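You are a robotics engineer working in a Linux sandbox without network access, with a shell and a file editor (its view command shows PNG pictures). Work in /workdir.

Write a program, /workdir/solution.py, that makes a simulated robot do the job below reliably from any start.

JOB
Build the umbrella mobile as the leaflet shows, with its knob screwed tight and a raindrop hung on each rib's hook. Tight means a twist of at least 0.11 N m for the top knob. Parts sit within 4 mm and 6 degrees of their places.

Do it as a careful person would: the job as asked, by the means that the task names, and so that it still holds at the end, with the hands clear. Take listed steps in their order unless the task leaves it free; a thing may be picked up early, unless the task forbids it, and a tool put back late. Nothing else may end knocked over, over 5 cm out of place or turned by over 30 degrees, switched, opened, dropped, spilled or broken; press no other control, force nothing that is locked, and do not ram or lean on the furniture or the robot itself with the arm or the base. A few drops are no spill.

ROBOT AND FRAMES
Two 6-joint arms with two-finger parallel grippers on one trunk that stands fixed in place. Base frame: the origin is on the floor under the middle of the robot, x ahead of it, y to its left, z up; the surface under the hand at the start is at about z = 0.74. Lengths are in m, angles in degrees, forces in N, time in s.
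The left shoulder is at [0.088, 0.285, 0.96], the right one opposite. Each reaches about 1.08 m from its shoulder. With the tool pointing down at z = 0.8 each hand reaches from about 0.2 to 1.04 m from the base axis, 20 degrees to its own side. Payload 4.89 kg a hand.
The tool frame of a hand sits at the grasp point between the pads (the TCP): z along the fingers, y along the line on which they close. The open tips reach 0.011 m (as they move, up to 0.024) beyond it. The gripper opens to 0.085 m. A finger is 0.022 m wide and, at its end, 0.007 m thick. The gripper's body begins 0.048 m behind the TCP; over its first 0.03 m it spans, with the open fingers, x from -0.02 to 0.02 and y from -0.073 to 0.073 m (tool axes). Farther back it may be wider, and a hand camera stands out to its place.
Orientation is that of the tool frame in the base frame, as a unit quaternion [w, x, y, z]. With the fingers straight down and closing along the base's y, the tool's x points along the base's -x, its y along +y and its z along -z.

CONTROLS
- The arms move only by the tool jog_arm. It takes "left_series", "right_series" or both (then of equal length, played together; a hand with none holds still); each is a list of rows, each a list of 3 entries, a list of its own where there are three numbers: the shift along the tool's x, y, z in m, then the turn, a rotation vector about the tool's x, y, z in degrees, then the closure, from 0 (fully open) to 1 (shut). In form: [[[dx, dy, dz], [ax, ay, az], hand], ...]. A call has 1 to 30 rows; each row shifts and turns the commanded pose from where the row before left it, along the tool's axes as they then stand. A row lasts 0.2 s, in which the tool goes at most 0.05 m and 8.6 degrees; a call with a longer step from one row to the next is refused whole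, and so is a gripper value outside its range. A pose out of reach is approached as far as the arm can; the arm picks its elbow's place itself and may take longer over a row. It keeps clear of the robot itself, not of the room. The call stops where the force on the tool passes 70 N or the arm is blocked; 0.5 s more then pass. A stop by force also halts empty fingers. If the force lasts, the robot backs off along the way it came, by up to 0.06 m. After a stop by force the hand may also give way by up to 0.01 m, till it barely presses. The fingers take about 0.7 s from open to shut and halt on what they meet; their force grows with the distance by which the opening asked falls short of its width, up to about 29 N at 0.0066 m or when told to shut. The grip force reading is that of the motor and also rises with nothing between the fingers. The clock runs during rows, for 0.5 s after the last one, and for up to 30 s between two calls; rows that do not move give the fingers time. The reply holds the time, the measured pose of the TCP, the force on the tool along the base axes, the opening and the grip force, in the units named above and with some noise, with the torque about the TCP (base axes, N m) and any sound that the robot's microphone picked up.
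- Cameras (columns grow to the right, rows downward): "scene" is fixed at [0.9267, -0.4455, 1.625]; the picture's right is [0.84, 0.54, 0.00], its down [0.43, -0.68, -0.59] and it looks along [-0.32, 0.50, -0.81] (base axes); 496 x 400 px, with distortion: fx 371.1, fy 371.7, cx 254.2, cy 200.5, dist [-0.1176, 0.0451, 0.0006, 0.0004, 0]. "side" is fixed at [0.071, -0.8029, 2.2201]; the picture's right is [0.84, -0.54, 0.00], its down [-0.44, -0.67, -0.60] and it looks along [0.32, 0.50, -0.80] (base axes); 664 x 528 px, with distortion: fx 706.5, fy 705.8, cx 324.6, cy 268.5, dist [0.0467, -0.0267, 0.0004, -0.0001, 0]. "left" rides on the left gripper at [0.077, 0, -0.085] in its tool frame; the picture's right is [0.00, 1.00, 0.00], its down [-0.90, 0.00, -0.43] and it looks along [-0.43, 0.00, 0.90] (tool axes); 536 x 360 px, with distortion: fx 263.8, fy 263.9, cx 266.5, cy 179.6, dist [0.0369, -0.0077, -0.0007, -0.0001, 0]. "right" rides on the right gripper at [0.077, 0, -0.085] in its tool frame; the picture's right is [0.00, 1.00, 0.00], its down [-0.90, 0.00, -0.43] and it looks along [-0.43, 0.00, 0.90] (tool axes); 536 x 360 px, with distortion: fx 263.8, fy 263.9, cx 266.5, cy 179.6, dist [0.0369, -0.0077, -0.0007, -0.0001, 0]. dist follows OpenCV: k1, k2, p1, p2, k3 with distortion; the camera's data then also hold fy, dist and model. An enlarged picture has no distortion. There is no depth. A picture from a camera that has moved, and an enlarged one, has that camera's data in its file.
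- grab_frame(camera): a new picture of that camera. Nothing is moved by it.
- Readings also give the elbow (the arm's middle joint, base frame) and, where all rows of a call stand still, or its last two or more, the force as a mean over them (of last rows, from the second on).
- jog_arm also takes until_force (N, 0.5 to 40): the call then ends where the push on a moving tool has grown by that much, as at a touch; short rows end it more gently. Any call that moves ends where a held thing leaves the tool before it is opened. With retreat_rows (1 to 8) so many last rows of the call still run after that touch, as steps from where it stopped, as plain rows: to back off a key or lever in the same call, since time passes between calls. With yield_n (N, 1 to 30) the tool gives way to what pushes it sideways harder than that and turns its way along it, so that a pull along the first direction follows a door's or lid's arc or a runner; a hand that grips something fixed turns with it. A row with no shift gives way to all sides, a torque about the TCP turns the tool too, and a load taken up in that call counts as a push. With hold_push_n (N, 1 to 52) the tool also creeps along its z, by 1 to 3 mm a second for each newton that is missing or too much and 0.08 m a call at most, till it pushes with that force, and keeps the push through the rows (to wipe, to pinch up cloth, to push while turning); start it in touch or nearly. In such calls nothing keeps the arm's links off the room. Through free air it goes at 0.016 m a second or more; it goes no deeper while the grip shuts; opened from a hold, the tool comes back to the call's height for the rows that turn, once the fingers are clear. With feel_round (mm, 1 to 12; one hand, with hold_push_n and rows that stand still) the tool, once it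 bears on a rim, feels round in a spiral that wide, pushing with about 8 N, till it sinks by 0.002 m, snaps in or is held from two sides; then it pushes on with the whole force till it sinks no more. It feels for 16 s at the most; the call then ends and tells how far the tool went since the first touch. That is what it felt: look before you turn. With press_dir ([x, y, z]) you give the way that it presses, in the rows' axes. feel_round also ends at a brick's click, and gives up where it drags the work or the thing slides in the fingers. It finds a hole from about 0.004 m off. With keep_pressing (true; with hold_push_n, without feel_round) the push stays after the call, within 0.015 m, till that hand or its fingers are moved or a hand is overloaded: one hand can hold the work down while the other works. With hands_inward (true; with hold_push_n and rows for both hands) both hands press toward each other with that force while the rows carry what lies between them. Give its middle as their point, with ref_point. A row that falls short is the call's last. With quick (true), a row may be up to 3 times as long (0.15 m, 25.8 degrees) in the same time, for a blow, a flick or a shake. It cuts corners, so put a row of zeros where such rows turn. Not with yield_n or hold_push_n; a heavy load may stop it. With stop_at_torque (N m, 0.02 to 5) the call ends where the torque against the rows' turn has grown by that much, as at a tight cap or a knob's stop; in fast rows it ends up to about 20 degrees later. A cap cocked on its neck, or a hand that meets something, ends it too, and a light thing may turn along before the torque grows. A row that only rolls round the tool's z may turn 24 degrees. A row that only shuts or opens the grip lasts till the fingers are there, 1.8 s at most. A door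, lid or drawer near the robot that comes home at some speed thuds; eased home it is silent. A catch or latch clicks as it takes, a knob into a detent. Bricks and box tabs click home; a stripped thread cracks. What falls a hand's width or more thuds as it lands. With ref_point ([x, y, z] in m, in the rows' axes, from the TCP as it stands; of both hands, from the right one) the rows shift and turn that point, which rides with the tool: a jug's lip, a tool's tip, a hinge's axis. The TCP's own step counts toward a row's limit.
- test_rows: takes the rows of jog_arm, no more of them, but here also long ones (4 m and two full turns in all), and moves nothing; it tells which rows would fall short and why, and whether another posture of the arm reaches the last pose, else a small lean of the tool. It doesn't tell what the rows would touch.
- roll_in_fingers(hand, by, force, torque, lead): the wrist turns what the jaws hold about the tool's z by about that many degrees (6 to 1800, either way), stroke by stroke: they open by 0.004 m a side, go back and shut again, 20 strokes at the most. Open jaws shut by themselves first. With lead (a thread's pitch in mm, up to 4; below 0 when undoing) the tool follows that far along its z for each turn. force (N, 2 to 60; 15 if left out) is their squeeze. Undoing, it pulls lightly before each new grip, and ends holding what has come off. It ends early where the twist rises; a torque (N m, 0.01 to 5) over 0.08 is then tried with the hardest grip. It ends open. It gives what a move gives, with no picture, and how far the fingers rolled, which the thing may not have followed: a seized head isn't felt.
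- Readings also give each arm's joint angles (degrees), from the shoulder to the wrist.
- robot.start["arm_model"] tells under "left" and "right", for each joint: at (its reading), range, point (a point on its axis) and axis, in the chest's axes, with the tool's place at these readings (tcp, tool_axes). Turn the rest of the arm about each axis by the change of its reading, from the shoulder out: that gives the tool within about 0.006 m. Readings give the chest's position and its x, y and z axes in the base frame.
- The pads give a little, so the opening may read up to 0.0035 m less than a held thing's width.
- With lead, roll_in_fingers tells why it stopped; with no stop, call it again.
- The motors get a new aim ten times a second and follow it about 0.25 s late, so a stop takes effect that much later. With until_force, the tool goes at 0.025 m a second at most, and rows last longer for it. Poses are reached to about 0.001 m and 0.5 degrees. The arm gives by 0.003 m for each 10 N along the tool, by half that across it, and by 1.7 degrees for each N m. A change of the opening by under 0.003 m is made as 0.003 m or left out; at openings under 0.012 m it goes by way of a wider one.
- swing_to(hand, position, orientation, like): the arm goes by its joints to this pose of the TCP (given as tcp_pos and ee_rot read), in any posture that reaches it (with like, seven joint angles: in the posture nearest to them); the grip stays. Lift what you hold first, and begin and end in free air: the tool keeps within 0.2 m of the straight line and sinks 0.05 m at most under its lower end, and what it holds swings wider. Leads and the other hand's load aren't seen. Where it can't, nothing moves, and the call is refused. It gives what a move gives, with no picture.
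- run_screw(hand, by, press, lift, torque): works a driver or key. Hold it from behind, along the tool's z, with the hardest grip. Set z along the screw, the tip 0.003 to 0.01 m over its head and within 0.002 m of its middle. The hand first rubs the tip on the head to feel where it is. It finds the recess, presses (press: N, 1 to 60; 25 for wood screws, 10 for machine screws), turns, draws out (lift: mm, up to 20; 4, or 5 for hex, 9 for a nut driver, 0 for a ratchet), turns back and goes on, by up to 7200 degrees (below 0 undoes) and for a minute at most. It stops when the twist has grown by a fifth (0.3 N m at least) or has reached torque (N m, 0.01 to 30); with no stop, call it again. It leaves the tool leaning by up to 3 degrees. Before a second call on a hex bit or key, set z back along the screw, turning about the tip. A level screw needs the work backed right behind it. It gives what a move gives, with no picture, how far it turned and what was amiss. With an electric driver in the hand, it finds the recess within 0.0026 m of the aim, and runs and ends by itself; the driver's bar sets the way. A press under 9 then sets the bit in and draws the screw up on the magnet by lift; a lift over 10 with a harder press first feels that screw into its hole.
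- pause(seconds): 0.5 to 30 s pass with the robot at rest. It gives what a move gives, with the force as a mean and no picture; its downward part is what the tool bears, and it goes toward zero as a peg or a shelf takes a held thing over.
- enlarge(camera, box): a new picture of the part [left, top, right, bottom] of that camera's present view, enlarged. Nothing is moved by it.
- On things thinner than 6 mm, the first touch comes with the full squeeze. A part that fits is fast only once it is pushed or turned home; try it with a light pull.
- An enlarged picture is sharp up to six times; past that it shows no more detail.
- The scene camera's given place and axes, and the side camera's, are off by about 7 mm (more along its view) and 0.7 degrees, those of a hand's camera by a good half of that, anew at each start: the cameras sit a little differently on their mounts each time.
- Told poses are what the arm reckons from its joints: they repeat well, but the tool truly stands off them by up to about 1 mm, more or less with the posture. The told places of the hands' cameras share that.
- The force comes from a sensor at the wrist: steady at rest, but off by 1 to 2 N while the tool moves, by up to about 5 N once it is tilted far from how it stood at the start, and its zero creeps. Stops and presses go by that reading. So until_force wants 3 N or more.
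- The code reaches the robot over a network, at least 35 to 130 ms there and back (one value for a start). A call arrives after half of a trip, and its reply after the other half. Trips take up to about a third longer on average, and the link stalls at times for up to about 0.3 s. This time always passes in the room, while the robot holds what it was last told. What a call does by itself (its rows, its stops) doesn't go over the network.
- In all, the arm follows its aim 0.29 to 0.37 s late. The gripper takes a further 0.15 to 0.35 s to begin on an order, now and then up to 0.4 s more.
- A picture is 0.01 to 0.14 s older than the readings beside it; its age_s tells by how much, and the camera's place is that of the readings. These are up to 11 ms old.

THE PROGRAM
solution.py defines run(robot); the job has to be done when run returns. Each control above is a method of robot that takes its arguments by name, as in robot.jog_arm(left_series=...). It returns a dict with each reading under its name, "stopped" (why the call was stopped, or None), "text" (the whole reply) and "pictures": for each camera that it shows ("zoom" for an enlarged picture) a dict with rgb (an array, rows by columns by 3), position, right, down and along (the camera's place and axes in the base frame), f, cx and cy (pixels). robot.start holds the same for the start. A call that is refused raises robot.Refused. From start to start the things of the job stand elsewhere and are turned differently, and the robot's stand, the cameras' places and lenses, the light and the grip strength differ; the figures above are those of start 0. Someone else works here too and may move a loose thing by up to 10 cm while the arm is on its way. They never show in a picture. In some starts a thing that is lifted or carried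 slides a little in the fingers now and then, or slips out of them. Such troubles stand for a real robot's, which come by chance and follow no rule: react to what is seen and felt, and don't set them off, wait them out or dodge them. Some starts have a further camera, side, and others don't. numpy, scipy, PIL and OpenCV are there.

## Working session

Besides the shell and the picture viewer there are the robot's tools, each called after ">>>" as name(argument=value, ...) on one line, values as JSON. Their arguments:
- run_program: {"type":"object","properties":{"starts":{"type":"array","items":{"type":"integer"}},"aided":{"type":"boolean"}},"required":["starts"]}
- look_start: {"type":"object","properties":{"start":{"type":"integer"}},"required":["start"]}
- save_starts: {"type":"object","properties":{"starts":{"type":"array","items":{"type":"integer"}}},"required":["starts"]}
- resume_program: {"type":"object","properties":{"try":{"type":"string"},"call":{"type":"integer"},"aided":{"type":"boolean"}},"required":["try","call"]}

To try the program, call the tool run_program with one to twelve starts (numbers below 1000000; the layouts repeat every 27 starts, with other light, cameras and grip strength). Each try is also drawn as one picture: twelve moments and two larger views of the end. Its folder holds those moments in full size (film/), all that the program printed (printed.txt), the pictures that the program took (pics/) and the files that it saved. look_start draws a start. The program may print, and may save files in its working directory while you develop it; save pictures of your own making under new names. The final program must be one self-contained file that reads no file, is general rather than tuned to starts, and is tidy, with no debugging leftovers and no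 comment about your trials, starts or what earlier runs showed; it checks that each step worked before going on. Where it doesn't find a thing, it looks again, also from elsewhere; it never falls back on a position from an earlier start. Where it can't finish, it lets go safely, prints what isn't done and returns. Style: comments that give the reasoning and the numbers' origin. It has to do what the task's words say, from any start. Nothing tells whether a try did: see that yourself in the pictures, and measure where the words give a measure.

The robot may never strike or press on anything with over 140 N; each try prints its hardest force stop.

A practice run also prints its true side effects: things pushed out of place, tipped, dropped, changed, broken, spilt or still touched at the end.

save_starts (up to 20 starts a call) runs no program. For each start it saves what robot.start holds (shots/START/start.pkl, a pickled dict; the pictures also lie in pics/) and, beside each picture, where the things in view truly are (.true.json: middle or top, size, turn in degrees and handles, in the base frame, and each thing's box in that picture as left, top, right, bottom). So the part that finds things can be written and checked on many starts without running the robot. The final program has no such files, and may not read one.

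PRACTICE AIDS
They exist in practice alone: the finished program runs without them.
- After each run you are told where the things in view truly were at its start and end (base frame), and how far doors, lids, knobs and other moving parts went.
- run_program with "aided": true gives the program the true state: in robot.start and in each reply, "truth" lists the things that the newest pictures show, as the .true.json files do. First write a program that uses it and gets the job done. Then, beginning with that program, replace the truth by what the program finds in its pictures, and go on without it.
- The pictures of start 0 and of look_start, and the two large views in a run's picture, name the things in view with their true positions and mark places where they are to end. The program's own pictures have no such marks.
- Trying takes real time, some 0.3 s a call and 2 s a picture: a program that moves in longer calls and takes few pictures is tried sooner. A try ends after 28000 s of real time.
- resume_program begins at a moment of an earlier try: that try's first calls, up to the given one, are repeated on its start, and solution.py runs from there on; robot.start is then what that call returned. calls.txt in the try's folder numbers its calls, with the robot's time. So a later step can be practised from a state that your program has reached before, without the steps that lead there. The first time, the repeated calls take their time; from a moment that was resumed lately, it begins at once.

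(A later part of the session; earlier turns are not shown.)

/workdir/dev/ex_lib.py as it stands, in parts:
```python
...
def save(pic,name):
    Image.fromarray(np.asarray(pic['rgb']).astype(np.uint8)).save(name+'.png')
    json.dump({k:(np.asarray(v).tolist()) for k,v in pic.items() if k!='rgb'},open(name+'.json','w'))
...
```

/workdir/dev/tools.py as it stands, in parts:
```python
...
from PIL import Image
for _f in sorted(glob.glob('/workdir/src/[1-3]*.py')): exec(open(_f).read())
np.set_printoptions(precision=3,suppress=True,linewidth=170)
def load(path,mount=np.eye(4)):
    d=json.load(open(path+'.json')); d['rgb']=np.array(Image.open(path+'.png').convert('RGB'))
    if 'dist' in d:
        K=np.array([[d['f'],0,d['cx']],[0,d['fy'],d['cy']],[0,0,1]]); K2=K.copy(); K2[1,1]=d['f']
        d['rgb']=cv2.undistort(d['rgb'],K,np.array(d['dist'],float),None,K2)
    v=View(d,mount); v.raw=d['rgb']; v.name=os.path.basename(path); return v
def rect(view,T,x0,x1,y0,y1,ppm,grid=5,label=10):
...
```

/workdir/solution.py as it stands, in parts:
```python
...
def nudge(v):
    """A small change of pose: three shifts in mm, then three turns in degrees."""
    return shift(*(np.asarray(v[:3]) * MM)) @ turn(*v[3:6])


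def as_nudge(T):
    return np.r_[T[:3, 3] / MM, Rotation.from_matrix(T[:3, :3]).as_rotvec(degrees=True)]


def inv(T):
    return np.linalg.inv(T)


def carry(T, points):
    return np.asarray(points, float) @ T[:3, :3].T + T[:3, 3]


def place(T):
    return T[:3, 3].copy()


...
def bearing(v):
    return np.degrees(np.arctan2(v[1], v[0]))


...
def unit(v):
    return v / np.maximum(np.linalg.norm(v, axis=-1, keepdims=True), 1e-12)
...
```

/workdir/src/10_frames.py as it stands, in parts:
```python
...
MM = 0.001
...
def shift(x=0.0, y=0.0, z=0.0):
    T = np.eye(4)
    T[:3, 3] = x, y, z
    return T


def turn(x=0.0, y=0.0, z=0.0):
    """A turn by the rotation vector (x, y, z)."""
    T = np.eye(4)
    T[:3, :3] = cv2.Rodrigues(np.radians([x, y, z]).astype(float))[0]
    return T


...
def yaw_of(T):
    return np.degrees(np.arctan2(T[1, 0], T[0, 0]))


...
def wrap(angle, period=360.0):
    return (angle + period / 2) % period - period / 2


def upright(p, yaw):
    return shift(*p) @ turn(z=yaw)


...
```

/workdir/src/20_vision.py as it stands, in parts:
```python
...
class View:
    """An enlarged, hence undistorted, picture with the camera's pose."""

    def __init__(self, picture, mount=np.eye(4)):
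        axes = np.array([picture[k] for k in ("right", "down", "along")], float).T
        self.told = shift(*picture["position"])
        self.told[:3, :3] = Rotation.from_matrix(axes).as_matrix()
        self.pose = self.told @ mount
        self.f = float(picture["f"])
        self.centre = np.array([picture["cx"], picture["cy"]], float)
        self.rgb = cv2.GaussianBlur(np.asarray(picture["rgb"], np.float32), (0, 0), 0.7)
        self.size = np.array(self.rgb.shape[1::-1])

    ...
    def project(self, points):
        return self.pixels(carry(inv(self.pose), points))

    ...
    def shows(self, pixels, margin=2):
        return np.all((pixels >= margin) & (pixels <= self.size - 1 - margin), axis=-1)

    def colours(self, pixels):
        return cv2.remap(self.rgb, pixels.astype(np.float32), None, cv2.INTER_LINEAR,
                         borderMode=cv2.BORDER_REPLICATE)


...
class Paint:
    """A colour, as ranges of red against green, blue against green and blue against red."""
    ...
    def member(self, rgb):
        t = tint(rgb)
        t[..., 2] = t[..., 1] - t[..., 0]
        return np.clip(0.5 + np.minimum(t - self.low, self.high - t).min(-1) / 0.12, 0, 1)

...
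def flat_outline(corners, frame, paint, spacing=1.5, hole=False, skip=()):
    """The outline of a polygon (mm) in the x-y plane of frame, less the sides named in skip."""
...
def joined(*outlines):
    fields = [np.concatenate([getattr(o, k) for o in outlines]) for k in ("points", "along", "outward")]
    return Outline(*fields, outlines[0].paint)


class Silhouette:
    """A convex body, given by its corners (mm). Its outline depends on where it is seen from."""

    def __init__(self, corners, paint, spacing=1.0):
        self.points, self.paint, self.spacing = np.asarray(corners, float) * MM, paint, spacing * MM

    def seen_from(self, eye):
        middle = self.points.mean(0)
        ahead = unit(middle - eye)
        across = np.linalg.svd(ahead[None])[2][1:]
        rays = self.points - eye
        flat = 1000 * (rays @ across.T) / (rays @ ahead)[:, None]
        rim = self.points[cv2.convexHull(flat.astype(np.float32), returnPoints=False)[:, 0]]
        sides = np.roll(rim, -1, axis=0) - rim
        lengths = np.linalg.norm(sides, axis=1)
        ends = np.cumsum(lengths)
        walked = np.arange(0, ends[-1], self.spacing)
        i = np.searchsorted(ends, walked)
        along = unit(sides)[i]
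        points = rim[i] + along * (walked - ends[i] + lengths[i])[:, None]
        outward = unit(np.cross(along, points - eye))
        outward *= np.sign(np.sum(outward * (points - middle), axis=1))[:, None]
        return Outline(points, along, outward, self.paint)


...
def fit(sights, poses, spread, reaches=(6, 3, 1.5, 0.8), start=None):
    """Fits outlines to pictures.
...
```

View /workdir/v/a.png

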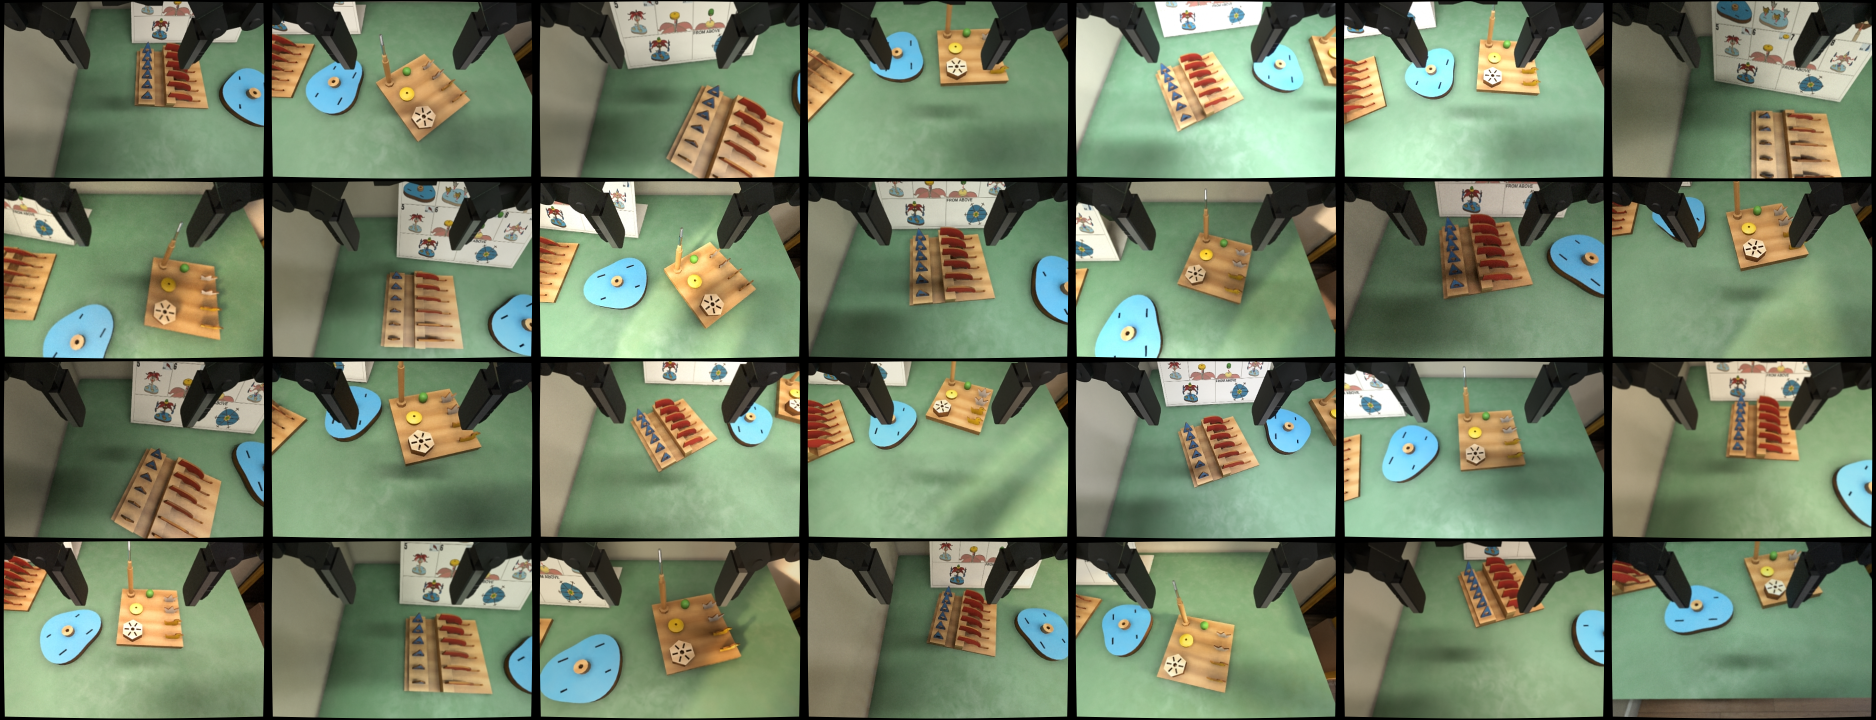

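```bash
cd /workdir && python3 - <<'EOF'
s=open('src/20_vision.py').read()
s=s.replace('''class Silhouette:
    """A convex body''','''class Plate:
    """A flat part in its x-z plane, 4 mm thick. The face toward the camera is the one seen."""

    def __init__(self, corners, paint, hole=None):
        self.corners, self.faces = np.asarray(corners, float), []
        for y in (-2 * MM, 2 * MM):
            frame = shift(y=y) @ turn(x=90)
            rims = [flat_outline(corners, frame, paint, 1.0)]
            rims += [] if hole is None else [flat_outline(hole, frame, paint, 1.0, hole=True)]
            self.faces.append(joined(*rims))
        self.points, self.paint = np.concatenate([face.points for face in self.faces]), paint

    def seen_from(self, eye):
        return self.faces[int(eye[1] > 0)]


class Silhouette:
    """A convex body''')
s+='''

def search(view, patches, level, around, half, cell, yaws):
    """Where a level pattern of coloured patches best matches the picture, with no first guess.

    patches lists (paint, height in mm over level, corners in mm). The picture is laid flat at
    each patch's height, in cells of the given size up to half from around. A patch scores by its
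    paint inside it, less that in a band round it. Returns the best pose and its score (up to 1).
    """
    n = int(half / cell)
    grid = np.stack(np.meshgrid(*[np.arange(-n, n + 1) * cell] * 2), -1) + around[:2]
    maps = []
    for paint, height, _ in patches:
        at = view.project(np.dstack([grid, np.full(grid.shape[:2], level + height * MM)]))
        maps.append((paint.member(view.colours(at)) * view.shows(at)).astype(np.float32))
    k = int(max(np.linalg.norm(corners, axis=1).max() for _, _, corners in patches) * MM / cell) + 5
    best = (None, -1.0)
    for yaw in yaws:
        score = 0
        for flat, (_, _, corners) in zip(maps, patches):
            inside = np.zeros((2 * k + 1, 2 * k + 1), np.uint8)
            turned = corners @ turn(z=yaw)[:2, :2].T * MM / cell + k
            cv2.fillPoly(inside, [np.round(turned * 16).astype(np.int32)], 1, shift=4)
            band = cv2.dilate(inside, np.ones((7, 7), np.uint8)) - inside
            stencil = (inside / inside.sum() - band / band.sum()).astype(np.float32)
            score = score + cv2.filter2D(flat, -1, stencil, borderType=cv2.BORDER_CONSTANT) / len(patches)
        if score.max() > best[1]:
            best = upright([*grid[np.unravel_index(score.argmax(), score.shape)], level], yaw), score.max()
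    return best
'''
open('src/20_vision.py','w').write(s)
EOF
cat > src/30_parts.py <<'EOF'


# ---------------------------------------------------------------------------
# The kit. Sizes are in mm, measured in enlarged pictures of the parts; the
# colour ranges leave room for shade, colour cast and overexposure.
# ---------------------------------------------------------------------------

def ngon(n, radius, first=0.0):
    a = np.radians(first + np.arange(n) * 360 / n)
    return radius * np.c_[np.cos(a), np.sin(a)]


def hexagon(across_flats):
    """With flats facing along x."""
    return ngon(6, across_flats / np.sqrt(3), 30)


def box(length, width, x=0.0, y=0.0):
    return np.array([(-1, -1), (1, -1), (1, 1), (-1, 1)]) * [length / 2, width / 2] + [x, y]


def stack(*layers):
    """The corners of a body from its layers, each a polygon and a height."""
    return np.concatenate([np.c_[corners, np.full(len(corners), z)] for corners, z in layers])


def lathe(*profile):
    return stack(*[(ngon(32, radius), z) for radius, z in profile])


def at(x=0.0, y=0.0, z=0.0):
    return shift(x * MM, y * MM, z * MM)


BLUE = Paint(br=(0.2, 9), bg=(-0.08, 9))
WOOD = Paint(br=(-1.2, -0.25), rg=(0.0, 0.6))
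PALE_WOOD = Paint(br=(-0.75, 0.05), rg=(-0.06, 0.4))
RED = Paint(rg=(0.62, 9))
YELLOW = Paint(rg=(-0.12, 0.5), bg=(-9, -0.62))
GREEN = Paint(rg=(-9, -0.08), bg=(-9, -0.45))
GREY = Paint(rg=(-0.11, 0.3), bg=(-0.35, 0.15))

TABLE = 0.74
LEVEL = np.eye(4)

# The base: origin on its top, in the axis of the collar; x toward its narrow end.
BASE_HEIGHT = 22
_a = np.radians(np.arange(0, 360, 3))
PUDDLE = ngon(120, 1) * (88 + 8.9 * np.cos(2 * _a) + 6.03 * np.cos(3 * _a) - 5.06 * np.sin(3 * _a))[:, None]
DUCK_SLOTS = [(46, -42), (-48, -42)]
SPLASH_SLOTS = [(52, 34), (-52, 34)]
BASE_TOP = joined(flat_outline(PUDDLE, LEVEL, BLUE, 2.5),
                  *[flat_outline(box(length, 5.7, *slot), LEVEL, BLUE, hole=True)
                    for length, slots in ((25.8, DUCK_SLOTS), (15.8, SPLASH_SLOTS)) for slot in slots])
BASE_PATCHES = [(BLUE, 0, PUDDLE)]

# The tray and the rack: origin in the middle of the board's top.
TRAY_HEIGHT, RACK_HEIGHT = 20, 8
TRAY_TOP = flat_outline(box(200, 216), LEVEL, WOOD, 3.0)
TRAY_PATCHES = [(WOOD, 0, box(200, 216))] * 2 + [(YELLOW, 8, ngon(16, 22) + (-43.4, 17.4)),
                                                 (GREEN, 14, ngon(16, 12) + (0.7, 79.7))]
RACK_TOP = flat_outline(box(230, 220), LEVEL, WOOD, 3.0)
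RACK_PATCHES = [(Paint(br=(-9, -0.25), rg=(0.0, 9)), 0, box(230, 220)),
                (RED, 45, box(70, 200, 18)), (BLUE, 32, box(28, 200, -78))]

# Ducks and splashes: origin on the shoulder, in the middle of the tab.
DUCK = Plate([(-15.2, 0), (15.2, 0), (19.7, 4.5), (20.7, 9.5), (18.4, 15), (13.7, 18.6), (17, 21), (18.8, 23.6),
              (26.9, 26.5), (18.7, 29.3), (16.9, 32.9), (14.2, 34.7), (11, 35.3), (7.8, 34.7), (5.1, 32.9),
              (3.3, 30.2), (2.7, 27), (4.2, 21.6), (-2.5, 21.9), (-8.9, 20.9), (-14.2, 18.5), (-25.8, 24.9),
              (-20.7, 9.1), (-19.3, 3.8)], YELLOW)
_half = np.array([(13.6, 0), (15.3, 9.5), (23.3, 27.3), (22, 28.8), (8.7, 19.9), (1.2, 36)])
SPLASH = Plate(np.r_[_half, _half[::-1] * (-1, 1)], GREY)

# A rib: origin where the mast's axis meets the hub's top; x toward the hook.
RIB = Plate([(8, 0), (32, 0), (36, -6), (46, -15), (60, -10), (74, -13), (84, -25), (115, -25), (116, -17.5),
             (113, -17.5), (110, -21), (88, -21), (86.5, -10.5), (82.5, -0.7), (76.5, 7.8), (68, 15.7),
             (58, 22.1), (47.5, 26.5), (35, 29.2), (22, 30), (8, 30)], RED)

# A drop: origin in the middle of its lower edge.
_half = np.array([(7, 0), (12, 3.2), (15.7, 8.5), (17, 14.5), (16.6, 19), (1.2, 66)])
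DROP = Plate(np.r_[_half, _half[::-1] * (-1, 1)], BLUE, hole=ngon(8, 7.9, 22.5) + (0, 30.7))

# The mast: origin at its foot. The hub: on its top. Cap and knob: on their undersides.
MAST = Silhouette(lathe((8, 25), (8, 125)), WOOD, 2.0)
HUB = joined(flat_outline(hexagon(56), LEVEL, PALE_WOOD, 1.0),
             *[flat_outline(box(15.2, 5.7, 17.5), turn(z=a), PALE_WOOD, 1.0, hole=True) for a in range(0, 360, 60)])
CAP = Silhouette(lathe((22, 0), (22, 7), (14, 10), (4, 11)), YELLOW)
KNOB = Silhouette(lathe((10, 0), (12.7, 4), (12.7, 15), (11.8, 17.5), (8, 23)), GREEN)
EOF
cat > dev/t.py <<'EOF'
exec(open('/workdir/dev/tools.py').read())
import time
for s in range(14):
    th={}
    for c in ('scene','left','right'):
        for t in json.load(open(f'shots/{s}/pics/000_{c}.true.json'))['things']: th.setdefault(t['name'],t)
    L,R=[load(f'shots/{s}/pics/000_{c}') for c in ('left','right')]
    t0=time.time(); out=[]
    for v,P,h,nm in ((R,BASE_PATCHES,22,'puddle base'),(R,TRAY_PATCHES,20,'plywood duck'),(L,RACK_PATCHES,8,'umbrella rib'),(L,TRAY_PATCHES,20,'plywood duck'),(R,RACK_PATCHES,8,'umbrella rib')):
        T,sc=search(v,P,TABLE+h*MM,np.array([0.7,0]),0.55,0.004,range(0,360,5))
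        out.append('%.2f (%.2f %.2f) dyaw %4.0f'%(sc,T[0,3],T[1,3],wrap(yaw_of(T)-th[nm]['yaw']) if nm in th else 999))
    print(s,' | '.join(out),'%.1fs'%(time.time()-t0))
EOF
python3 dev/t.py; cat runs/006_start0/full.json
```

```text
0 0.82 (0.65 0.02) dyaw   -2 | 0.85 (0.62 -0.25) dyaw   -1 | 0.47 (0.72 0.27) dyaw   -3 | 0.28 (0.71 0.27) dyaw   49 | 0.30 (0.63 -0.25) dyaw  127 3.0s
1 0.71 (0.74 -0.04) dyaw   -1 | 0.75 (0.74 -0.27) dyaw    2 | 0.35 (0.64 0.24) dyaw    3 | 0.33 (0.64 0.25) dyaw   57 | 0.23 (0.75 -0.28) dyaw  118 3.0s
2 0.84 (0.71 -0.02) dyaw    0 | 0.57 (0.74 -0.27) dyaw   -1 | 0.46 (0.64 0.26) dyaw   -2 | 0.28 (0.63 0.27) dyaw -151 | 0.22 (0.65 0.22) dyaw    8 3.1s
3 0.70 (0.47 0.00) dyaw  158 | 0.83 (0.58 -0.28) dyaw    0 | 0.27 (0.62 0.26) dyaw    2 | 0.37 (0.64 0.26) dyaw   95 | 0.30 (0.58 -0.29) dyaw  -98 3.1s
4 0.92 (0.60 -0.01) dyaw   -1 | 0.82 (0.61 -0.29) dyaw    1 | 0.35 (0.66 0.29) dyaw    2 | 0.37 (0.65 0.29) dyaw   56 | 0.29 (0.62 -0.30) dyaw  127 3.0s
5 0.79 (0.56 -0.04) dyaw    0 | 0.84 (0.77 -0.28) dyaw   -2 | 0.50 (0.64 0.27) dyaw    0 | 0.30 (0.63 0.27) dyaw  -67 | 0.29 (0.78 -0.28) dyaw -115 3.0s
6 0.35 (0.82 0.05) dyaw    1 | 0.78 (0.74 -0.22) dyaw    2 | 0.55 (0.84 0.34) dyaw   -0 | 0.26 (0.82 0.34) dyaw   87 | 0.28 (0.76 -0.22) dyaw   95 3.0s
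7 0.54 (0.74 -0.03) dyaw  -13 | 0.77 (0.69 -0.26) dyaw    1 | 0.33 (0.67 0.27) dyaw    2 | 0.32 (0.66 0.28) dyaw   51 | 0.28 (0.70 -0.26) dyaw  132 2.9s
8 0.70 (0.77 0.07) dyaw   -2 | 0.65 (0.86 -0.18) dyaw    2 | 0.48 (0.74 0.34) dyaw    0 | 0.26 (0.75 0.31) dyaw   52 | 0.32 (0.74 0.31) dyaw   -5 3.0s
9 0.83 (0.68 0.01) dyaw   -3 | 0.85 (0.73 -0.24) dyaw    0 | 0.49 (0.60 0.28) dyaw    1 | 0.31 (0.59 0.28) dyaw  105 | 0.28 (0.74 -0.25) dyaw   76 3.1s
10 0.90 (0.63 0.05) dyaw    0 | 0.59 (0.70 -0.20) dyaw   -3 | 0.48 (0.83 0.33) dyaw   -2 | 0.23 (0.82 0.31) dyaw   -3 | 0.28 (0.86 0.26) dyaw -152 3.2s
11 0.91 (0.62 0.00) dyaw    0 | 0.80 (0.74 -0.28) dyaw    1 | 0.37 (0.66 0.26) dyaw    1 | 0.31 (0.66 0.26) dyaw   76 | 0.28 (0.74 -0.28) dyaw  106 3.3s
12 0.86 (0.79 0.04) dyaw   -0 | 0.83 (0.70 -0.22) dyaw   -3 | 0.50 (0.83 0.30) dyaw   -3 | 0.28 (0.82 0.28) dyaw  177 | 0.29 (0.71 -0.22) dyaw  -93 3.2s
13 0.74 (0.70 -0.01) dyaw   -3 | 0.61 (0.83 -0.27) dyaw   -0 | 0.48 (0.86 0.28) dyaw    3 | 0.23 (0.84 0.34) dyaw -180 | 0.22 (0.84 0.27) dyaw    8 3.2s
{"position": [0.3753, 0.449, 1.1866], "right": [-0.0005, 1.0, 0.0029], "down": [0.9042, -0.0009, 0.427], "along": [0.4271, 0.0028, -0.9042], "f": 265.8, "cx": 266.4, "cy": 177.9, "age_s": 0.035}
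```

```bash
cd /workdir && cat > src/00_head.py <<'EOF'
"""Builds the umbrella mobile."""

from dataclasses import dataclass

EOF
cat > src/40_arm.py <<'EOF'


# ---------------------------------------------------------------------------
# An arm with its gripper and camera.
# ---------------------------------------------------------------------------

class Trouble(Exception):
    """A step has not worked."""


DOWN = np.diag([-1.0, 1.0, -1.0, 1.0])
CAMERA = shift(0.077, 0, -0.085) @ turn(y=-25.5) @ turn(z=90)


def raised(T, mm):
    return at(z=mm) @ T


def at_height(T, z):
    return shift(z=z - T[2, 3]) @ T


def sighting(point, distance, heading, dip):
    """The tool pose whose camera looks at point along this heading, dipping by this angle."""
    T = turn(z=heading) @ turn(y=dip - 64.5) @ DOWN
    return shift(*(point - carry(T @ CAMERA, [0, 0, distance]))) @ T


class Arm:
    def __init__(self, robot, name):
        self.robot, self.name, self.side = robot, name, 1 if name == "left" else -1
        self.shoulder = np.array([0.088, 0.285 * self.side])
        self.mount, self.offset = np.eye(4), np.eye(4)
        picture = robot.start["pictures"][name]
        self.f, self.centre = picture["f"], np.array([picture["cx"], picture["cy"]])
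        self.size = np.array(picture["rgb"].shape[1::-1])
        self.read(robot.start)
        self.aim, self.closure = self.pose, 0.0

    def read(self, reply):
        w, x, y, z = reply[self.name + "_ee_rot"]
        T = shift(*reply[self.name + "_tcp_pos"])
        T[:3, :3] = Rotation.from_quat([x, y, z, w]).as_matrix()
        self.pose = self.offset @ T
        self.force = np.array(reply[self.name + "_force"])
        self.width = reply[self.name + "_grip_width"] / MM

    def posture(self, T):
        """A pose as place, lean and yaw. The wrist rolls 175 degrees either way from the arm's
        own bearing, so the yaw is counted from there and a move never crosses the wrist's stop."""
        axis = np.cross(T[:3, 2], [0, 0, 1])
        lean = unit(axis) * np.degrees(np.arctan2(np.linalg.norm(axis), -T[2, 2]))
        middle = bearing(place(T)[:2] - self.shoulder)
        return np.r_[place(T), lean, middle + wrap(yaw_of(turn(*-lean) @ T @ DOWN) - middle)]

    def roll(self, T):
        return self.posture(T)[6] - bearing(place(T)[:2] - self.shoulder)

    def line(self, start, goal, stride):
        """Poses from start to goal, within the limits of a row."""
        a, b = self.posture(start), self.posture(goal)
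        d = b - a
        n = int(max(np.linalg.norm(d[:3]) / (stride * MM), (np.linalg.norm(d[3:6]) + abs(d[6])) / 8)) + 1
        return [shift(*q[:3]) @ turn(*q[3:6]) @ turn(z=q[6]) @ DOWN for q in np.linspace(a, b, n + 1)[1:]]

    def jog(self, poses, **options):
        """Plays the poses as rows. Returns why the robot stopped, if it did."""
        steps = [as_nudge(inv(a) @ b) for a, b in zip([self.aim] + poses, poses)]
        rows = [[(s[:3] * MM).tolist(), s[3:].tolist(), self.closure] for s in steps]
        for i in range(0, len(rows), 30):
            reply = self.robot.jog_arm(**{self.name + "_series": rows[i:i + 30]}, **options)
            self.read(reply)
            if reply["stopped"]:
                self.aim = self.pose
                return reply["stopped"]
        self.aim = poses[-1]
        return None

    def move(self, *goals, stride=40):
        """Straight from goal to goal through free air. A still row keeps each corner sharp."""
        poses = [self.aim]
        for goal in goals:
            poses += self.line(poses[-1], goal, stride) + [goal]
        stopped = self.jog(poses[1:] + poses[-1:])
        miss = as_nudge(inv(self.aim) @ self.pose)
        if stopped or np.linalg.norm(miss[:3]) > 3 or np.linalg.norm(miss[3:]) > 2:
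            self.aim = self.pose
            raise Trouble(f"the {self.name} hand stopped on its way ({stopped or 'it fell short'})")

    def travel(self, goal, height):
        """Up to the given height, across, and down to the goal."""
        top = [at_height(T, max(height, T[2, 3])) for T in (self.aim, goal)]
        self.move(*top, goal)

    def trim(self, goal):
        """Moves to the goal and takes up what the joints' friction leaves of the way."""
        self.move(goal)
        miss = place(goal) - place(self.pose)
        if np.linalg.norm(miss[:2]) > 0.35 * MM:
            self.move(shift(*miss) @ goal)

    def feel(self, goal, force, stride=3):
        """Toward the goal till the push has grown by force. Returns whether it has."""
        start = self.aim
        stopped = self.jog(self.line(start, goal, stride), until_force=force)
        if stopped:
            way = unit(place(goal) - place(start))
            self.aim = shift(*way * (way @ (place(self.pose) - place(start)))) @ start
        return bool(stopped)

    def set_fingers(self, opening):
        self.closure = float(np.clip(1 - opening / 85, 0, 1))
        self.jog([self.aim] * 2)

    def look(self, points=None, margin=10):
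        """A picture, enlarged to hold the points with a margin (mm), at most six times."""
        low, high = np.zeros(2), self.size.astype(float)
        if points is not None:
            seen = carry(inv(self.pose @ CAMERA @ self.mount), points)
            depth = np.maximum(seen[:, 2:], 0.03)
            pixels, pad = self.centre + self.f * seen[:, :2] / depth, self.f * margin * MM / depth
            low = np.clip((pixels - pad).min(0), 0, self.size)
            high = np.clip((pixels + pad).max(0), 0, self.size)
        span = self.size * np.clip(np.max((high - low) / self.size), 1 / 6, 1)
        corner = np.clip((low + high - span) / 2, 0, self.size - span)
        reply = self.robot.enlarge(camera=self.name, box=[int(round(v)) for v in (*corner, *(corner + span))])
        return View(reply["pictures"]["zoom"], self.offset, self.mount)
EOF
python3 - <<'EOF'
s=open('/workdir/src/20_vision.py').read()
s=s.replace('''    def __init__(self, picture, mount=np.eye(4)):''','''    def __init__(self, picture, offset, mount):''')
s=s.replace('''        self.pose = self.told @ mount''','''        self.pose = offset @ self.told @ mount''')
s=s.replace('''

def search(view''','''

def refit(views, models, T, spread, reaches=(5, 2.5, 1.2, 0.8)):
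    """The pose near T at which the models best fit the views, and the shares found, view by model.

    spread holds how far it may shift (mm) and turn (degrees), in T's axes; zero holds it fixed.
    """
    free = np.flatnonzero(spread)

    def moved(x):
        return T @ nudge(np.eye(6)[:, free] @ x)

    sights = [(view, model) for view in views for model in models]
    x, shares = fit(sights, lambda x: [inv(view.pose) @ moved(x) for view, _ in sights],
                    np.asarray(spread)[free], reaches)
    return moved(x), shares.reshape(len(views), -1)


def search(view''')
open('/workdir/src/20_vision.py','w').write(s)
s=open('/workdir/dev/tools.py').read()
s=s.replace("v=View(d,mount);","v=View(d,np.eye(4),mount);")
s=s.replace("    v=View(d,np.eye(4),mount); v.raw","    v=View(d,np.eye(4),mount)\n    if 'pose' in d: v.pose=np.array(d['pose']); v.tool=np.array(d['tool']); v.other=np.array(d['other'])\n    v.raw")
s=s.replace("src/[1-3]*.py","src/[0-5]*.py")
open('/workdir/dev/tools.py','w').write(s)
EOF
cat > src/50_job.py <<'EOF'


# ---------------------------------------------------------------------------
# The job.
# ---------------------------------------------------------------------------

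@dataclass
class Part:
    name: str
    kind: str
    model: object
    holder: str          # "tray" or "rack"
    store: np.ndarray    # its pose in the holder
    site: np.ndarray     # its pose in the base, once built in
    grip: np.ndarray     # the tool's pose on it
    width: float         # between the pads, mm
    depth: float         # how far it goes in, mm
    period: int          # a turn after which it looks the same
    held: np.ndarray = None


MAST_FOOT, HUB_TOP = -12, 137
TRAVEL = 0.31


def kit():
    parts = []
    for i, slot in enumerate(DUCK_SLOTS):
        parts.append(Part(f"duck {i + 1}", "duck", DUCK, "tray", at(68.5, -82 + 46 * i), at(*slot),
                          at(z=32) @ DOWN, 4, 11.5, 360))
    for i, slot in enumerate(SPLASH_SLOTS):
        parts.append(Part(f"splash {i + 1}", "splash", SPLASH, "tray", at(68.5, 9.5 + 46 * i), at(*slot),
                          at(z=32) @ DOWN, 4, 11.5, 180))
    across = turn(z=90) @ DOWN
    parts.append(Part("mast", "mast", MAST, "tray", at(-66, 79, -12), at(z=MAST_FOOT), at(z=158) @ across, 10, 26, 60))
    parts.append(Part("hub", "hub", HUB, "tray", at(-52, -68, 24), at(z=HUB_TOP), at(z=10) @ across, 56, 78, 60))
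    for i in range(6):
        parts.append(Part(f"rib {i + 1}", "rib", RIB, "rack", at(-25.2, -90 + 36 * i, 35) @ turn(y=3.4),
                          at(z=HUB_TOP) @ turn(z=60 * i), at(27, 0, 35) @ DOWN, 4, 16, 360))
    parts.append(Part("cap", "cap", CAP, "tray", at(-43.4, 17.4), at(z=HUB_TOP + 30), at(z=23.5) @ DOWN, 44, 24, 15))
    parts.append(Part("knob", "knob", KNOB, "tray", at(0.7, 79.7), at(z=HUB_TOP + 41), at(z=27.5) @ DOWN, 25, 13, 15))
    for i in range(6):
        parts.append(Part(f"drop {i + 1}", "drop", DROP, "rack", at(-78.2, -90 + 36 * i, 0.3),
                          at(z=HUB_TOP) @ turn(z=60 * i) @ at(103.5, 0, -59) @ turn(z=90), at(z=71) @ DOWN, 4, 0, 180))
    return parts


class Job:
    def __init__(self, robot):
        self.robot = robot
        self.left, self.right = Arm(robot, "left"), Arm(robot, "right")
        self.table = TABLE
        self.where = {}
        self.todo, self.done = kit(), []

    @property
    def high(self):
        return self.table + TRAVEL

    def hands(self, part):
        """The hand on the holder's side works; the other one watches."""
        return (self.right, self.left) if part.holder == "tray" else (self.left, self.right)

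    # -- Finding things -----------------------------------------------------

    def find(self, arm, name):
        patches, outline, height = {"base": (BASE_PATCHES, BASE_TOP, BASE_HEIGHT),
                                    "tray": (TRAY_PATCHES, TRAY_TOP, TRAY_HEIGHT),
                                    "rack": (RACK_PATCHES, RACK_TOP, RACK_HEIGHT)}[name]
        y = 0.04 * arm.side if name == "base" else 0.2 * arm.side
        for x in (0.7, 0.5, 0.9):
            spot = np.array([x, y, self.table])
            arm.travel(sighting(spot, 0.52, 0, 70), self.high)
            view = arm.look()
            T, score = search(view, patches, self.table + height * MM, spot, 0.45, 0.004, range(0, 360, 5))
            T, share = refit([view], [outline], T, (9, 9, 9, 0, 0, 4), (12, 6, 3, 2))
            log("find", name, x, score, share, P(T))  # DEV
            if share.min() > 0.5:
                self.where[name] = at_height(T, self.table + height * MM)
                return
        raise Trouble(f"the {name} is not to be seen")

    def calibrate(self, arm):
        """Finds how the camera sits on the hand, from views of the base. Returns the base's pose."""
        base = self.where["base"]
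        p, middle = place(base), bearing(place(base)[:2] - arm.shoulder)
        low = [upright(p + [0, 0, 0.13], middle + a) @ DOWN for a in (-90, 90, 0)]
        views = []
        for T in [sighting(p, 0.42, middle, 90), *low, sighting(p, 0.44, -80 * arm.side, 40)]:
            arm.move(T) if T[2, 3] < self.high - 0.1 > arm.aim[2, 3] else arm.travel(T, self.high)
            views.append(arm.look(carry(base, BASE_TOP.points), 20))

        def poses(x):
            return [inv(view.told @ nudge(x[4:])) @ base @ nudge([*x[:3], 0, 0, x[3]]) for view in views]

        x, shares = fit([(view, BASE_TOP) for view in views], poses, [10, 10, 3, 3, 6, 6, 10, 1, 1, 1],
                        (12, 8, 4, 2, 1, 1))
        arm.mount = nudge(x[4:])
        log("calibrate", arm.name, x, shares)  # DEV
        return base @ nudge([*x[:3], 0, 0, x[3]])

    def survey(self):
        self.find(self.left, "rack")
        self.find(self.right, "tray")
        self.find(self.left, "base")
        base = self.where["base"] = self.calibrate(self.left)
        self.watch(self.left, place(base) + [0, 0, 0.06])
        self.right.offset = shift(*(place(base) - place(self.calibrate(self.right))))
        self.right.aim, self.right.pose = self.right.offset @ self.right.aim, self.right.offset @ self.right.pose
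        self.table = base[2, 3] - BASE_HEIGHT * MM
        for name, height in (("tray", TRAY_HEIGHT), ("rack", RACK_HEIGHT)):
            self.where[name] = at_height(self.where[name], self.table + height * MM)
        log("base", P(base), "offset", P(self.right.offset))  # DEV

    def watch(self, arm, point):
        goal = sighting(point, 0.39, -80 * arm.side, 33)
        if np.linalg.norm(place(goal) - place(arm.aim)) > 0.005:
            near = np.linalg.norm((place(goal) - place(arm.aim))[:2]) < 0.08
            arm.move(goal) if near else arm.travel(goal, self.high)

    def follow(self, arm, name):
        outline = {"base": BASE_TOP, "tray": TRAY_TOP, "rack": RACK_TOP}[name]
        T = self.where[name]
        new, share = refit([arm.look(carry(T, outline.points))], [outline], T, (5, 5, 0.5, 0, 0, 3), (8, 4, 2, 1))
        log("follow", name, as_nudge(inv(T) @ new), share)  # DEV
        self.where[name] = at_height(new, T[2, 3])

    # -- Handling -------------------------------------------------------------

    def awkwardness(self, arm, T, at_base):
        """Grows as the wrist nears its stop and as hand or camera near the mast or the ribs."""
        kinds = {part.kind for part in self.done}
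        posts = []
        if "mast" not in kinds and self.todo[0].kind != "mast":
            posts.append((self.where["tray"] @ at(-66, 79), 8))
        if "mast" in kinds and not at_base:
            posts.append((self.where["base"], 122 if "rib" in kinds else 32))
        cost = (abs(arm.roll(T)) / 165) ** 2 + 100 * (abs(arm.roll(T)) > 165)
        for post, radius in posts:
            for x, y, r in ((0, 50, 25), (0, -50, 25), (77, 0, 32)):
                gap = np.linalg.norm((place(T @ at(x, y)) - place(post))[:2]) / MM - r - radius
                cost += max(0, (40 - gap) / 15) ** 2
        return cost

    def best_site(self, arm, part, held):
        sites = [part.site @ turn(z=a) for a in range(0, 360, part.period)]
        costs = [self.awkwardness(arm, self.where["base"] @ site @ inv(held), True) for site in sites]
        return sites[np.argmin(costs)], min(costs)

    def pick(self, part):
        arm, _ = self.hands(part)
        grips = [turn(z=a) @ part.grip for a in range(0, 360, min(part.period, 180))]
        if part.width == 4:
            grips = [part.grip, part.grip @ turn(z=180)]
        store = self.where[part.holder] @ part.store
        grip = min(grips, key=lambda g: self.awkwardness(arm, store @ g, False) + self.best_site(arm, part, inv(g))[1]
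                   + 3 * (part.kind == "rib" and g[0, 0] > 0))
        arm.closure = float(1 - min(part.width + 17, 85) / 85)
        arm.travel(raised(store @ grip, 70), self.high)
        self.follow(arm, part.holder)
        store = self.where[part.holder] @ part.store
        arm.move(raised(store @ grip, 55))
        if arm.feel(store @ grip, 6, 5):
            raise Trouble(f"the fingers met something over the {part.name}")
        arm.set_fingers(0)
        log("gripped", part.name, arm.width, arm.force, as_nudge(inv(store @ grip) @ arm.pose))  # DEV
        if abs(arm.width - part.width) > 2.5:
            raise Trouble(f"the {part.name} is not between the fingers")
        error = as_nudge(inv(store @ grip) @ arm.pose)
        part.held = inv(grip @ nudge(error * [1, 0, 1, 0, 1, 0]))
        arm.move(raised(arm.aim, 35), stride=10)

    def inspect(self, part, tool):
        """Shows the part to the other hand's camera, to see how it really sits in the fingers."""
        arm, other = self.hands(part)
        T = tool @ part.held
        middle = carry(T, part.model.points.mean(0))
        self.watch(other, np.r_[place(self.where["base"])[:2], middle[2]])
        facing = wrap(yaw_of(tool) - (bearing(middle - place(other.pose @ CAMERA)) + 90), 180)
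        pivot = shift(*place(self.where["base"])) if part.kind == "rib" else shift(*place(tool))
        for a in (np.clip(facing, -30, 30) - facing + k for k in (0, 180, -180)):
            show = pivot @ turn(z=a) @ inv(pivot) @ tool
            if abs(arm.roll(tool) + a) < 165:
                break
        arm.travel(show, self.high)
        T = arm.pose @ part.held
        points = carry(T, part.model.points)
        views = [other.look(points, 15)]
        if part.width > 4:
            views.append(arm.look(points, 10))
        spread = (4, 0.3 * (part.width > 4), 4, 0.5 * (part.width > 4), 4, 0)
        x, shares = fit([(v, part.model) for v in views],
                        lambda x: [inv(v.pose) @ arm.pose @ nudge(x) @ part.held for v in views],
                        np.maximum(spread, 0.01), (6, 3, 1.5, 0.8))
        log("inspect", part.name, x, shares)  # DEV
        if part.width == 4 or part.kind == "mast":
            part.held = nudge(x) @ part.held

    def look_round(self, part):  # DEV
        arm, other = self.hands(part)  # DEV
        T = self.where["base"] @ part.site  # DEV
        other.look(carry(T, part.model.points), 30)  # DEV
        arm.look(carry(T, part.model.points), 30)  # DEV

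    def insert(self, part):
        arm, other = self.hands(part)
        site, _ = self.best_site(arm, part, part.held)
        lift = {"rib": 70, "mast": 60}.get(part.kind, part.depth + 25)
        self.inspect(part, raised(self.where["base"] @ site @ inv(part.held), lift))
        arm.move(raised(self.where["base"] @ site @ inv(part.held), lift))
        self.follow(arm, "base")
        goal = self.where["base"] @ site @ inv(part.held)
        arm.trim(raised(goal, part.depth + 4))
        self.look_round(part)  # DEV
        for force in (6, 10):
            arm.feel(shift(z=goal[2, 3] - 0.006 - arm.aim[2, 3]) @ arm.aim, force)
            log("felt", part.name, force, as_nudge(inv(goal) @ arm.pose), arm.force)  # DEV
            if arm.pose[2, 3] - goal[2, 3] > (part.depth - 3) * MM:
                break
        self.look_round(part)  # DEV
        if part.kind == "knob":
            for _ in range(4):
                reply = self.robot.roll_in_fingers(hand=arm.name, by=1800, force=20, torque=0.16, lead=1.25)
                arm.read(reply)
                arm.aim = arm.pose
                log(reply["text"])  # DEV
                self.follow(other, "base")
                if reply["stopped"]:
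                    break
        elif arm.pose[2, 3] - goal[2, 3] > 3 * MM:
            raise Trouble(f"the {part.name} is not home")
        arm.set_fingers(part.width + 10)
        arm.move(raised(arm.aim, 70), stride=20)
        self.look_round(part)  # DEV

    def hang(self, part):
        arm, other = self.hands(part)
        site, _ = self.best_site(arm, part, part.held)
        rib = self.where["base"] @ part.site @ turn(z=-90) @ at(-103.5, 0, 59)
        out = rib[:3, 0]
        goal = self.where["base"] @ site @ inv(part.held)
        self.inspect(part, raised(goal, 75))
        arm.move(shift(*out * 0.022) @ raised(goal, 75), shift(*out * 0.022) @ raised(goal, 7))
        views = [a.look(carry(rib, RIB.points)) for a in (arm, other)]
        new, shares = refit(views, [RIB], rib, (2, 2, 2, 0.5, 2, 3))
        log("rib", as_nudge(inv(rib) @ new), shares)  # DEV
        goal = shift(*(place(new @ at(103.5, 0, -21)) - place(rib @ at(103.5, 0, -21)))) @ self.where["base"] @ site @ inv(part.held)
        arm.trim(shift(*out * 0.022) @ raised(goal, 7))
        touched = arm.feel(raised(goal, 7), 3)
        log("slid on", touched, arm.force)  # DEV
        arm.move(raised(goal, 0.8), stride=3)
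        self.look_round(part)  # DEV
        arm.set_fingers(10)
        arm.move(raised(arm.aim, 50), stride=10)
        self.look_round(part)  # DEV

    def build(self):
        if not self.where:
            self.survey()
            first = -bearing(carry(inv(self.where["base"]), [*self.left.shoulder, 0]))
            for part in self.todo:
                if part.kind in ("rib", "drop"):
                    part.site = turn(z=-60 * round(first / 60)) @ part.site
        while self.todo:
            checkpoint(self)  # DEV
            part = self.todo[0]
            arm, other = self.hands(part)
            if self.done and self.done[-1].holder != part.holder:
                self.watch(other, place(self.where["base"]) + [0, 0, 0.22])
            self.pick(part)
            self.hang(part) if part.kind == "drop" else self.insert(part)
            self.done.append(self.todo.pop(0))


def run(robot):
    job = Job(robot)
    restore(job)  # DEV
    try:
        job.build()
    except Trouble as trouble:
        print("Not done:", ", ".join(part.name for part in job.todo), "-", trouble)
EOF
cat > dev/hooks.py <<'EOF'


# ---- dev hooks ----
import json, pickle, traceback
from PIL import Image
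np.set_printoptions(precision=2, suppress=True, linewidth=200)
_S = dict(n=0, calls=0, t=0.0, job=None)
def P(T): return '[%.4f %.4f %.4f yaw %.2f]' % (*place(T), yaw_of(T))
def log(*a):
    s = ' '.join('%.3g' % x if isinstance(x, float) else str(x).replace('\n', '') for x in a)
    with open('log.txt', 'a') as f: f.write('c%d p%d t%.0f %s\n' % (_S['calls'], _S['n'], _S['t'], s))
class _Robot:
    def __init__(s, r): s._r = r; s.start = r.start; s.Refused = r.Refused
    def __getattr__(s, name):
        f = getattr(s._r, name)
        def call(**k):
            r = f(**k); _S['calls'] += 1; _S['t'] = r.get('time', _S['t']); _S['last'] = r
            with open('replies.txt', 'a') as o: o.write('c%d %s %s\n%s\n' % (_S['calls'], name, {a: b for a, b in k.items() if 'series' not in a}, r['text']))
            if r.get('stopped') and 'until_force' not in k: log('STOPPED', name, r['stopped'])
            if r.get('sound'): log('SOUND', r['sound'])
            return r
        return call
_look = Arm.look
def look(self, *a, **k):
    v = _look(self, *a, **k); pic = _S['last']['pictures']['zoom']; _S['n'] += 1; j = _S['job']
    name = 'q%03d' % _S['n']
    Image.fromarray(np.asarray(pic['rgb']).astype(np.uint8)).save(name + '.png')
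    d = {k: np.asarray(x).tolist() for k, x in pic.items() if k != 'rgb'}
    d.update(pose=v.pose.tolist(), tool=self.pose.tolist(), other=(j.left if self is j.right else j.right).pose.tolist(), arm=self.name,
             where={k: T.tolist() for k, T in j.where.items()}, part=j.todo[0].name if j.todo else '',
             held=None if not j.todo or j.todo[0].held is None else j.todo[0].held.tolist(), by=traceback.extract_stack()[-2].name)
    json.dump(d, open(name + '.json', 'w'))
    return v
Arm.look = look
def _plain(o): return {k: v for k, v in vars(o).items() if k not in ('robot', 'left', 'right', 'todo', 'done', 'model')}
def checkpoint(job):
    d = dict(job=_plain(job), left=_plain(job.left), right=_plain(job.right), S={k: _S[k] for k in ('n', 'calls', 't')},
             todo=[(p.name, p.site, p.held) for p in job.todo], done=[(p.name, p.site, p.held) for p in job.done])
    pickle.dump(d, open('state_%d.pkl' % _S['calls'], 'wb')); log('== checkpoint', job.todo[0].name if job.todo else 'end')
    if job.todo and job.todo[0].name == STOP_AT: raise SystemExit
def restore(job):
    _S['job'] = job
    if RESUME:
        d = pickle.loads(RESUME); by = {p.name: p for p in job.todo}
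        vars(job).update(d['job']); vars(job.left).update(d['left']); vars(job.right).update(d['right']); _S.update(d['S'])
        for key in ('todo', 'done'):
            for n, site, held in d[key]: by[n].site, by[n].held = site, held
            setattr(job, key, [by[n] for n, _, _ in d[key]])
_run = run
def run(robot):
    try: _run(_Robot(robot))
    except SystemExit: pass
    except Exception: log('CRASH', traceback.format_exc()); traceback.print_exc()
EOF
cat > build.py <<'EOF'
import sys,glob
a=dict(x.split('=',1) for x in sys.argv[1:] if '=' in x)
s=''.join(open(f).read() for f in sorted(glob.glob('/workdir/src/*.py')))
if 'final' in sys.argv:
    s=''.join(l for l in s.splitlines(True) if not l.rstrip().endswith('# DEV'))
else:
    s+=open('/workdir/dev/hooks.py').read()
    s+='RESUME = %r\nSTOP_AT = %r\n'%(open(a['resume'],'rb').read() if 'resume' in a else None,a.get('stop'))
    if 'extra' in a: s+=open(a['extra']).read()
compile(s,'solution.py','exec'); open('/workdir/solution.py','w').write(s); print(len(s.splitlines()),'lines')
EOF
python3 build.py && python3 -c "
exec(open('solution.py').read()); print(CAMERA)
import pickle; d=pickle.load(open('shots/0/start.pkl','rb')); print(d.keys()); print({k:v for k,v in d['pictures']['left'].items() if k!='rgb'})"
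```

```text
874 lines
[[ 0.   -0.9  -0.43  0.08]
 [ 1.    0.    0.    0.  ]
 [ 0.   -0.43  0.9  -0.09]
 [ 0.    0.    0.    1.  ]]
dict_keys(['stopped', 'text', 'time', 'left_tcp_pos', 'left_ee_rot', 'left_force', 'left_wrist_torque', 'left_grip_width', 'left_finger_force', 'left_joint angles', 'left_elbow', 'right_tcp_pos', 'right_ee_rot', 'right_force', 'right_wrist_torque', 'right_grip_width', 'right_finger_force', 'right_joint angles', 'right_elbow', 'chest position', 'chest axes', 'pictures', 'arm_model'])
{'position': array([0.49, 0.39, 1.14]), 'right': array([-0.,  1.,  0.]), 'down': array([0.9 , 0.  , 0.43]), 'along': array([ 0.43,  0.  , -0.9 ]), 'f': 263.8, 'cx': 266.5, 'cy': 179.6, 'fy': 263.9, 'dist': array([ 0.04, -0.01, -0.  , -0.  ,  0.  ]), 'model': 'radial', 'age_s': 0.015}
```

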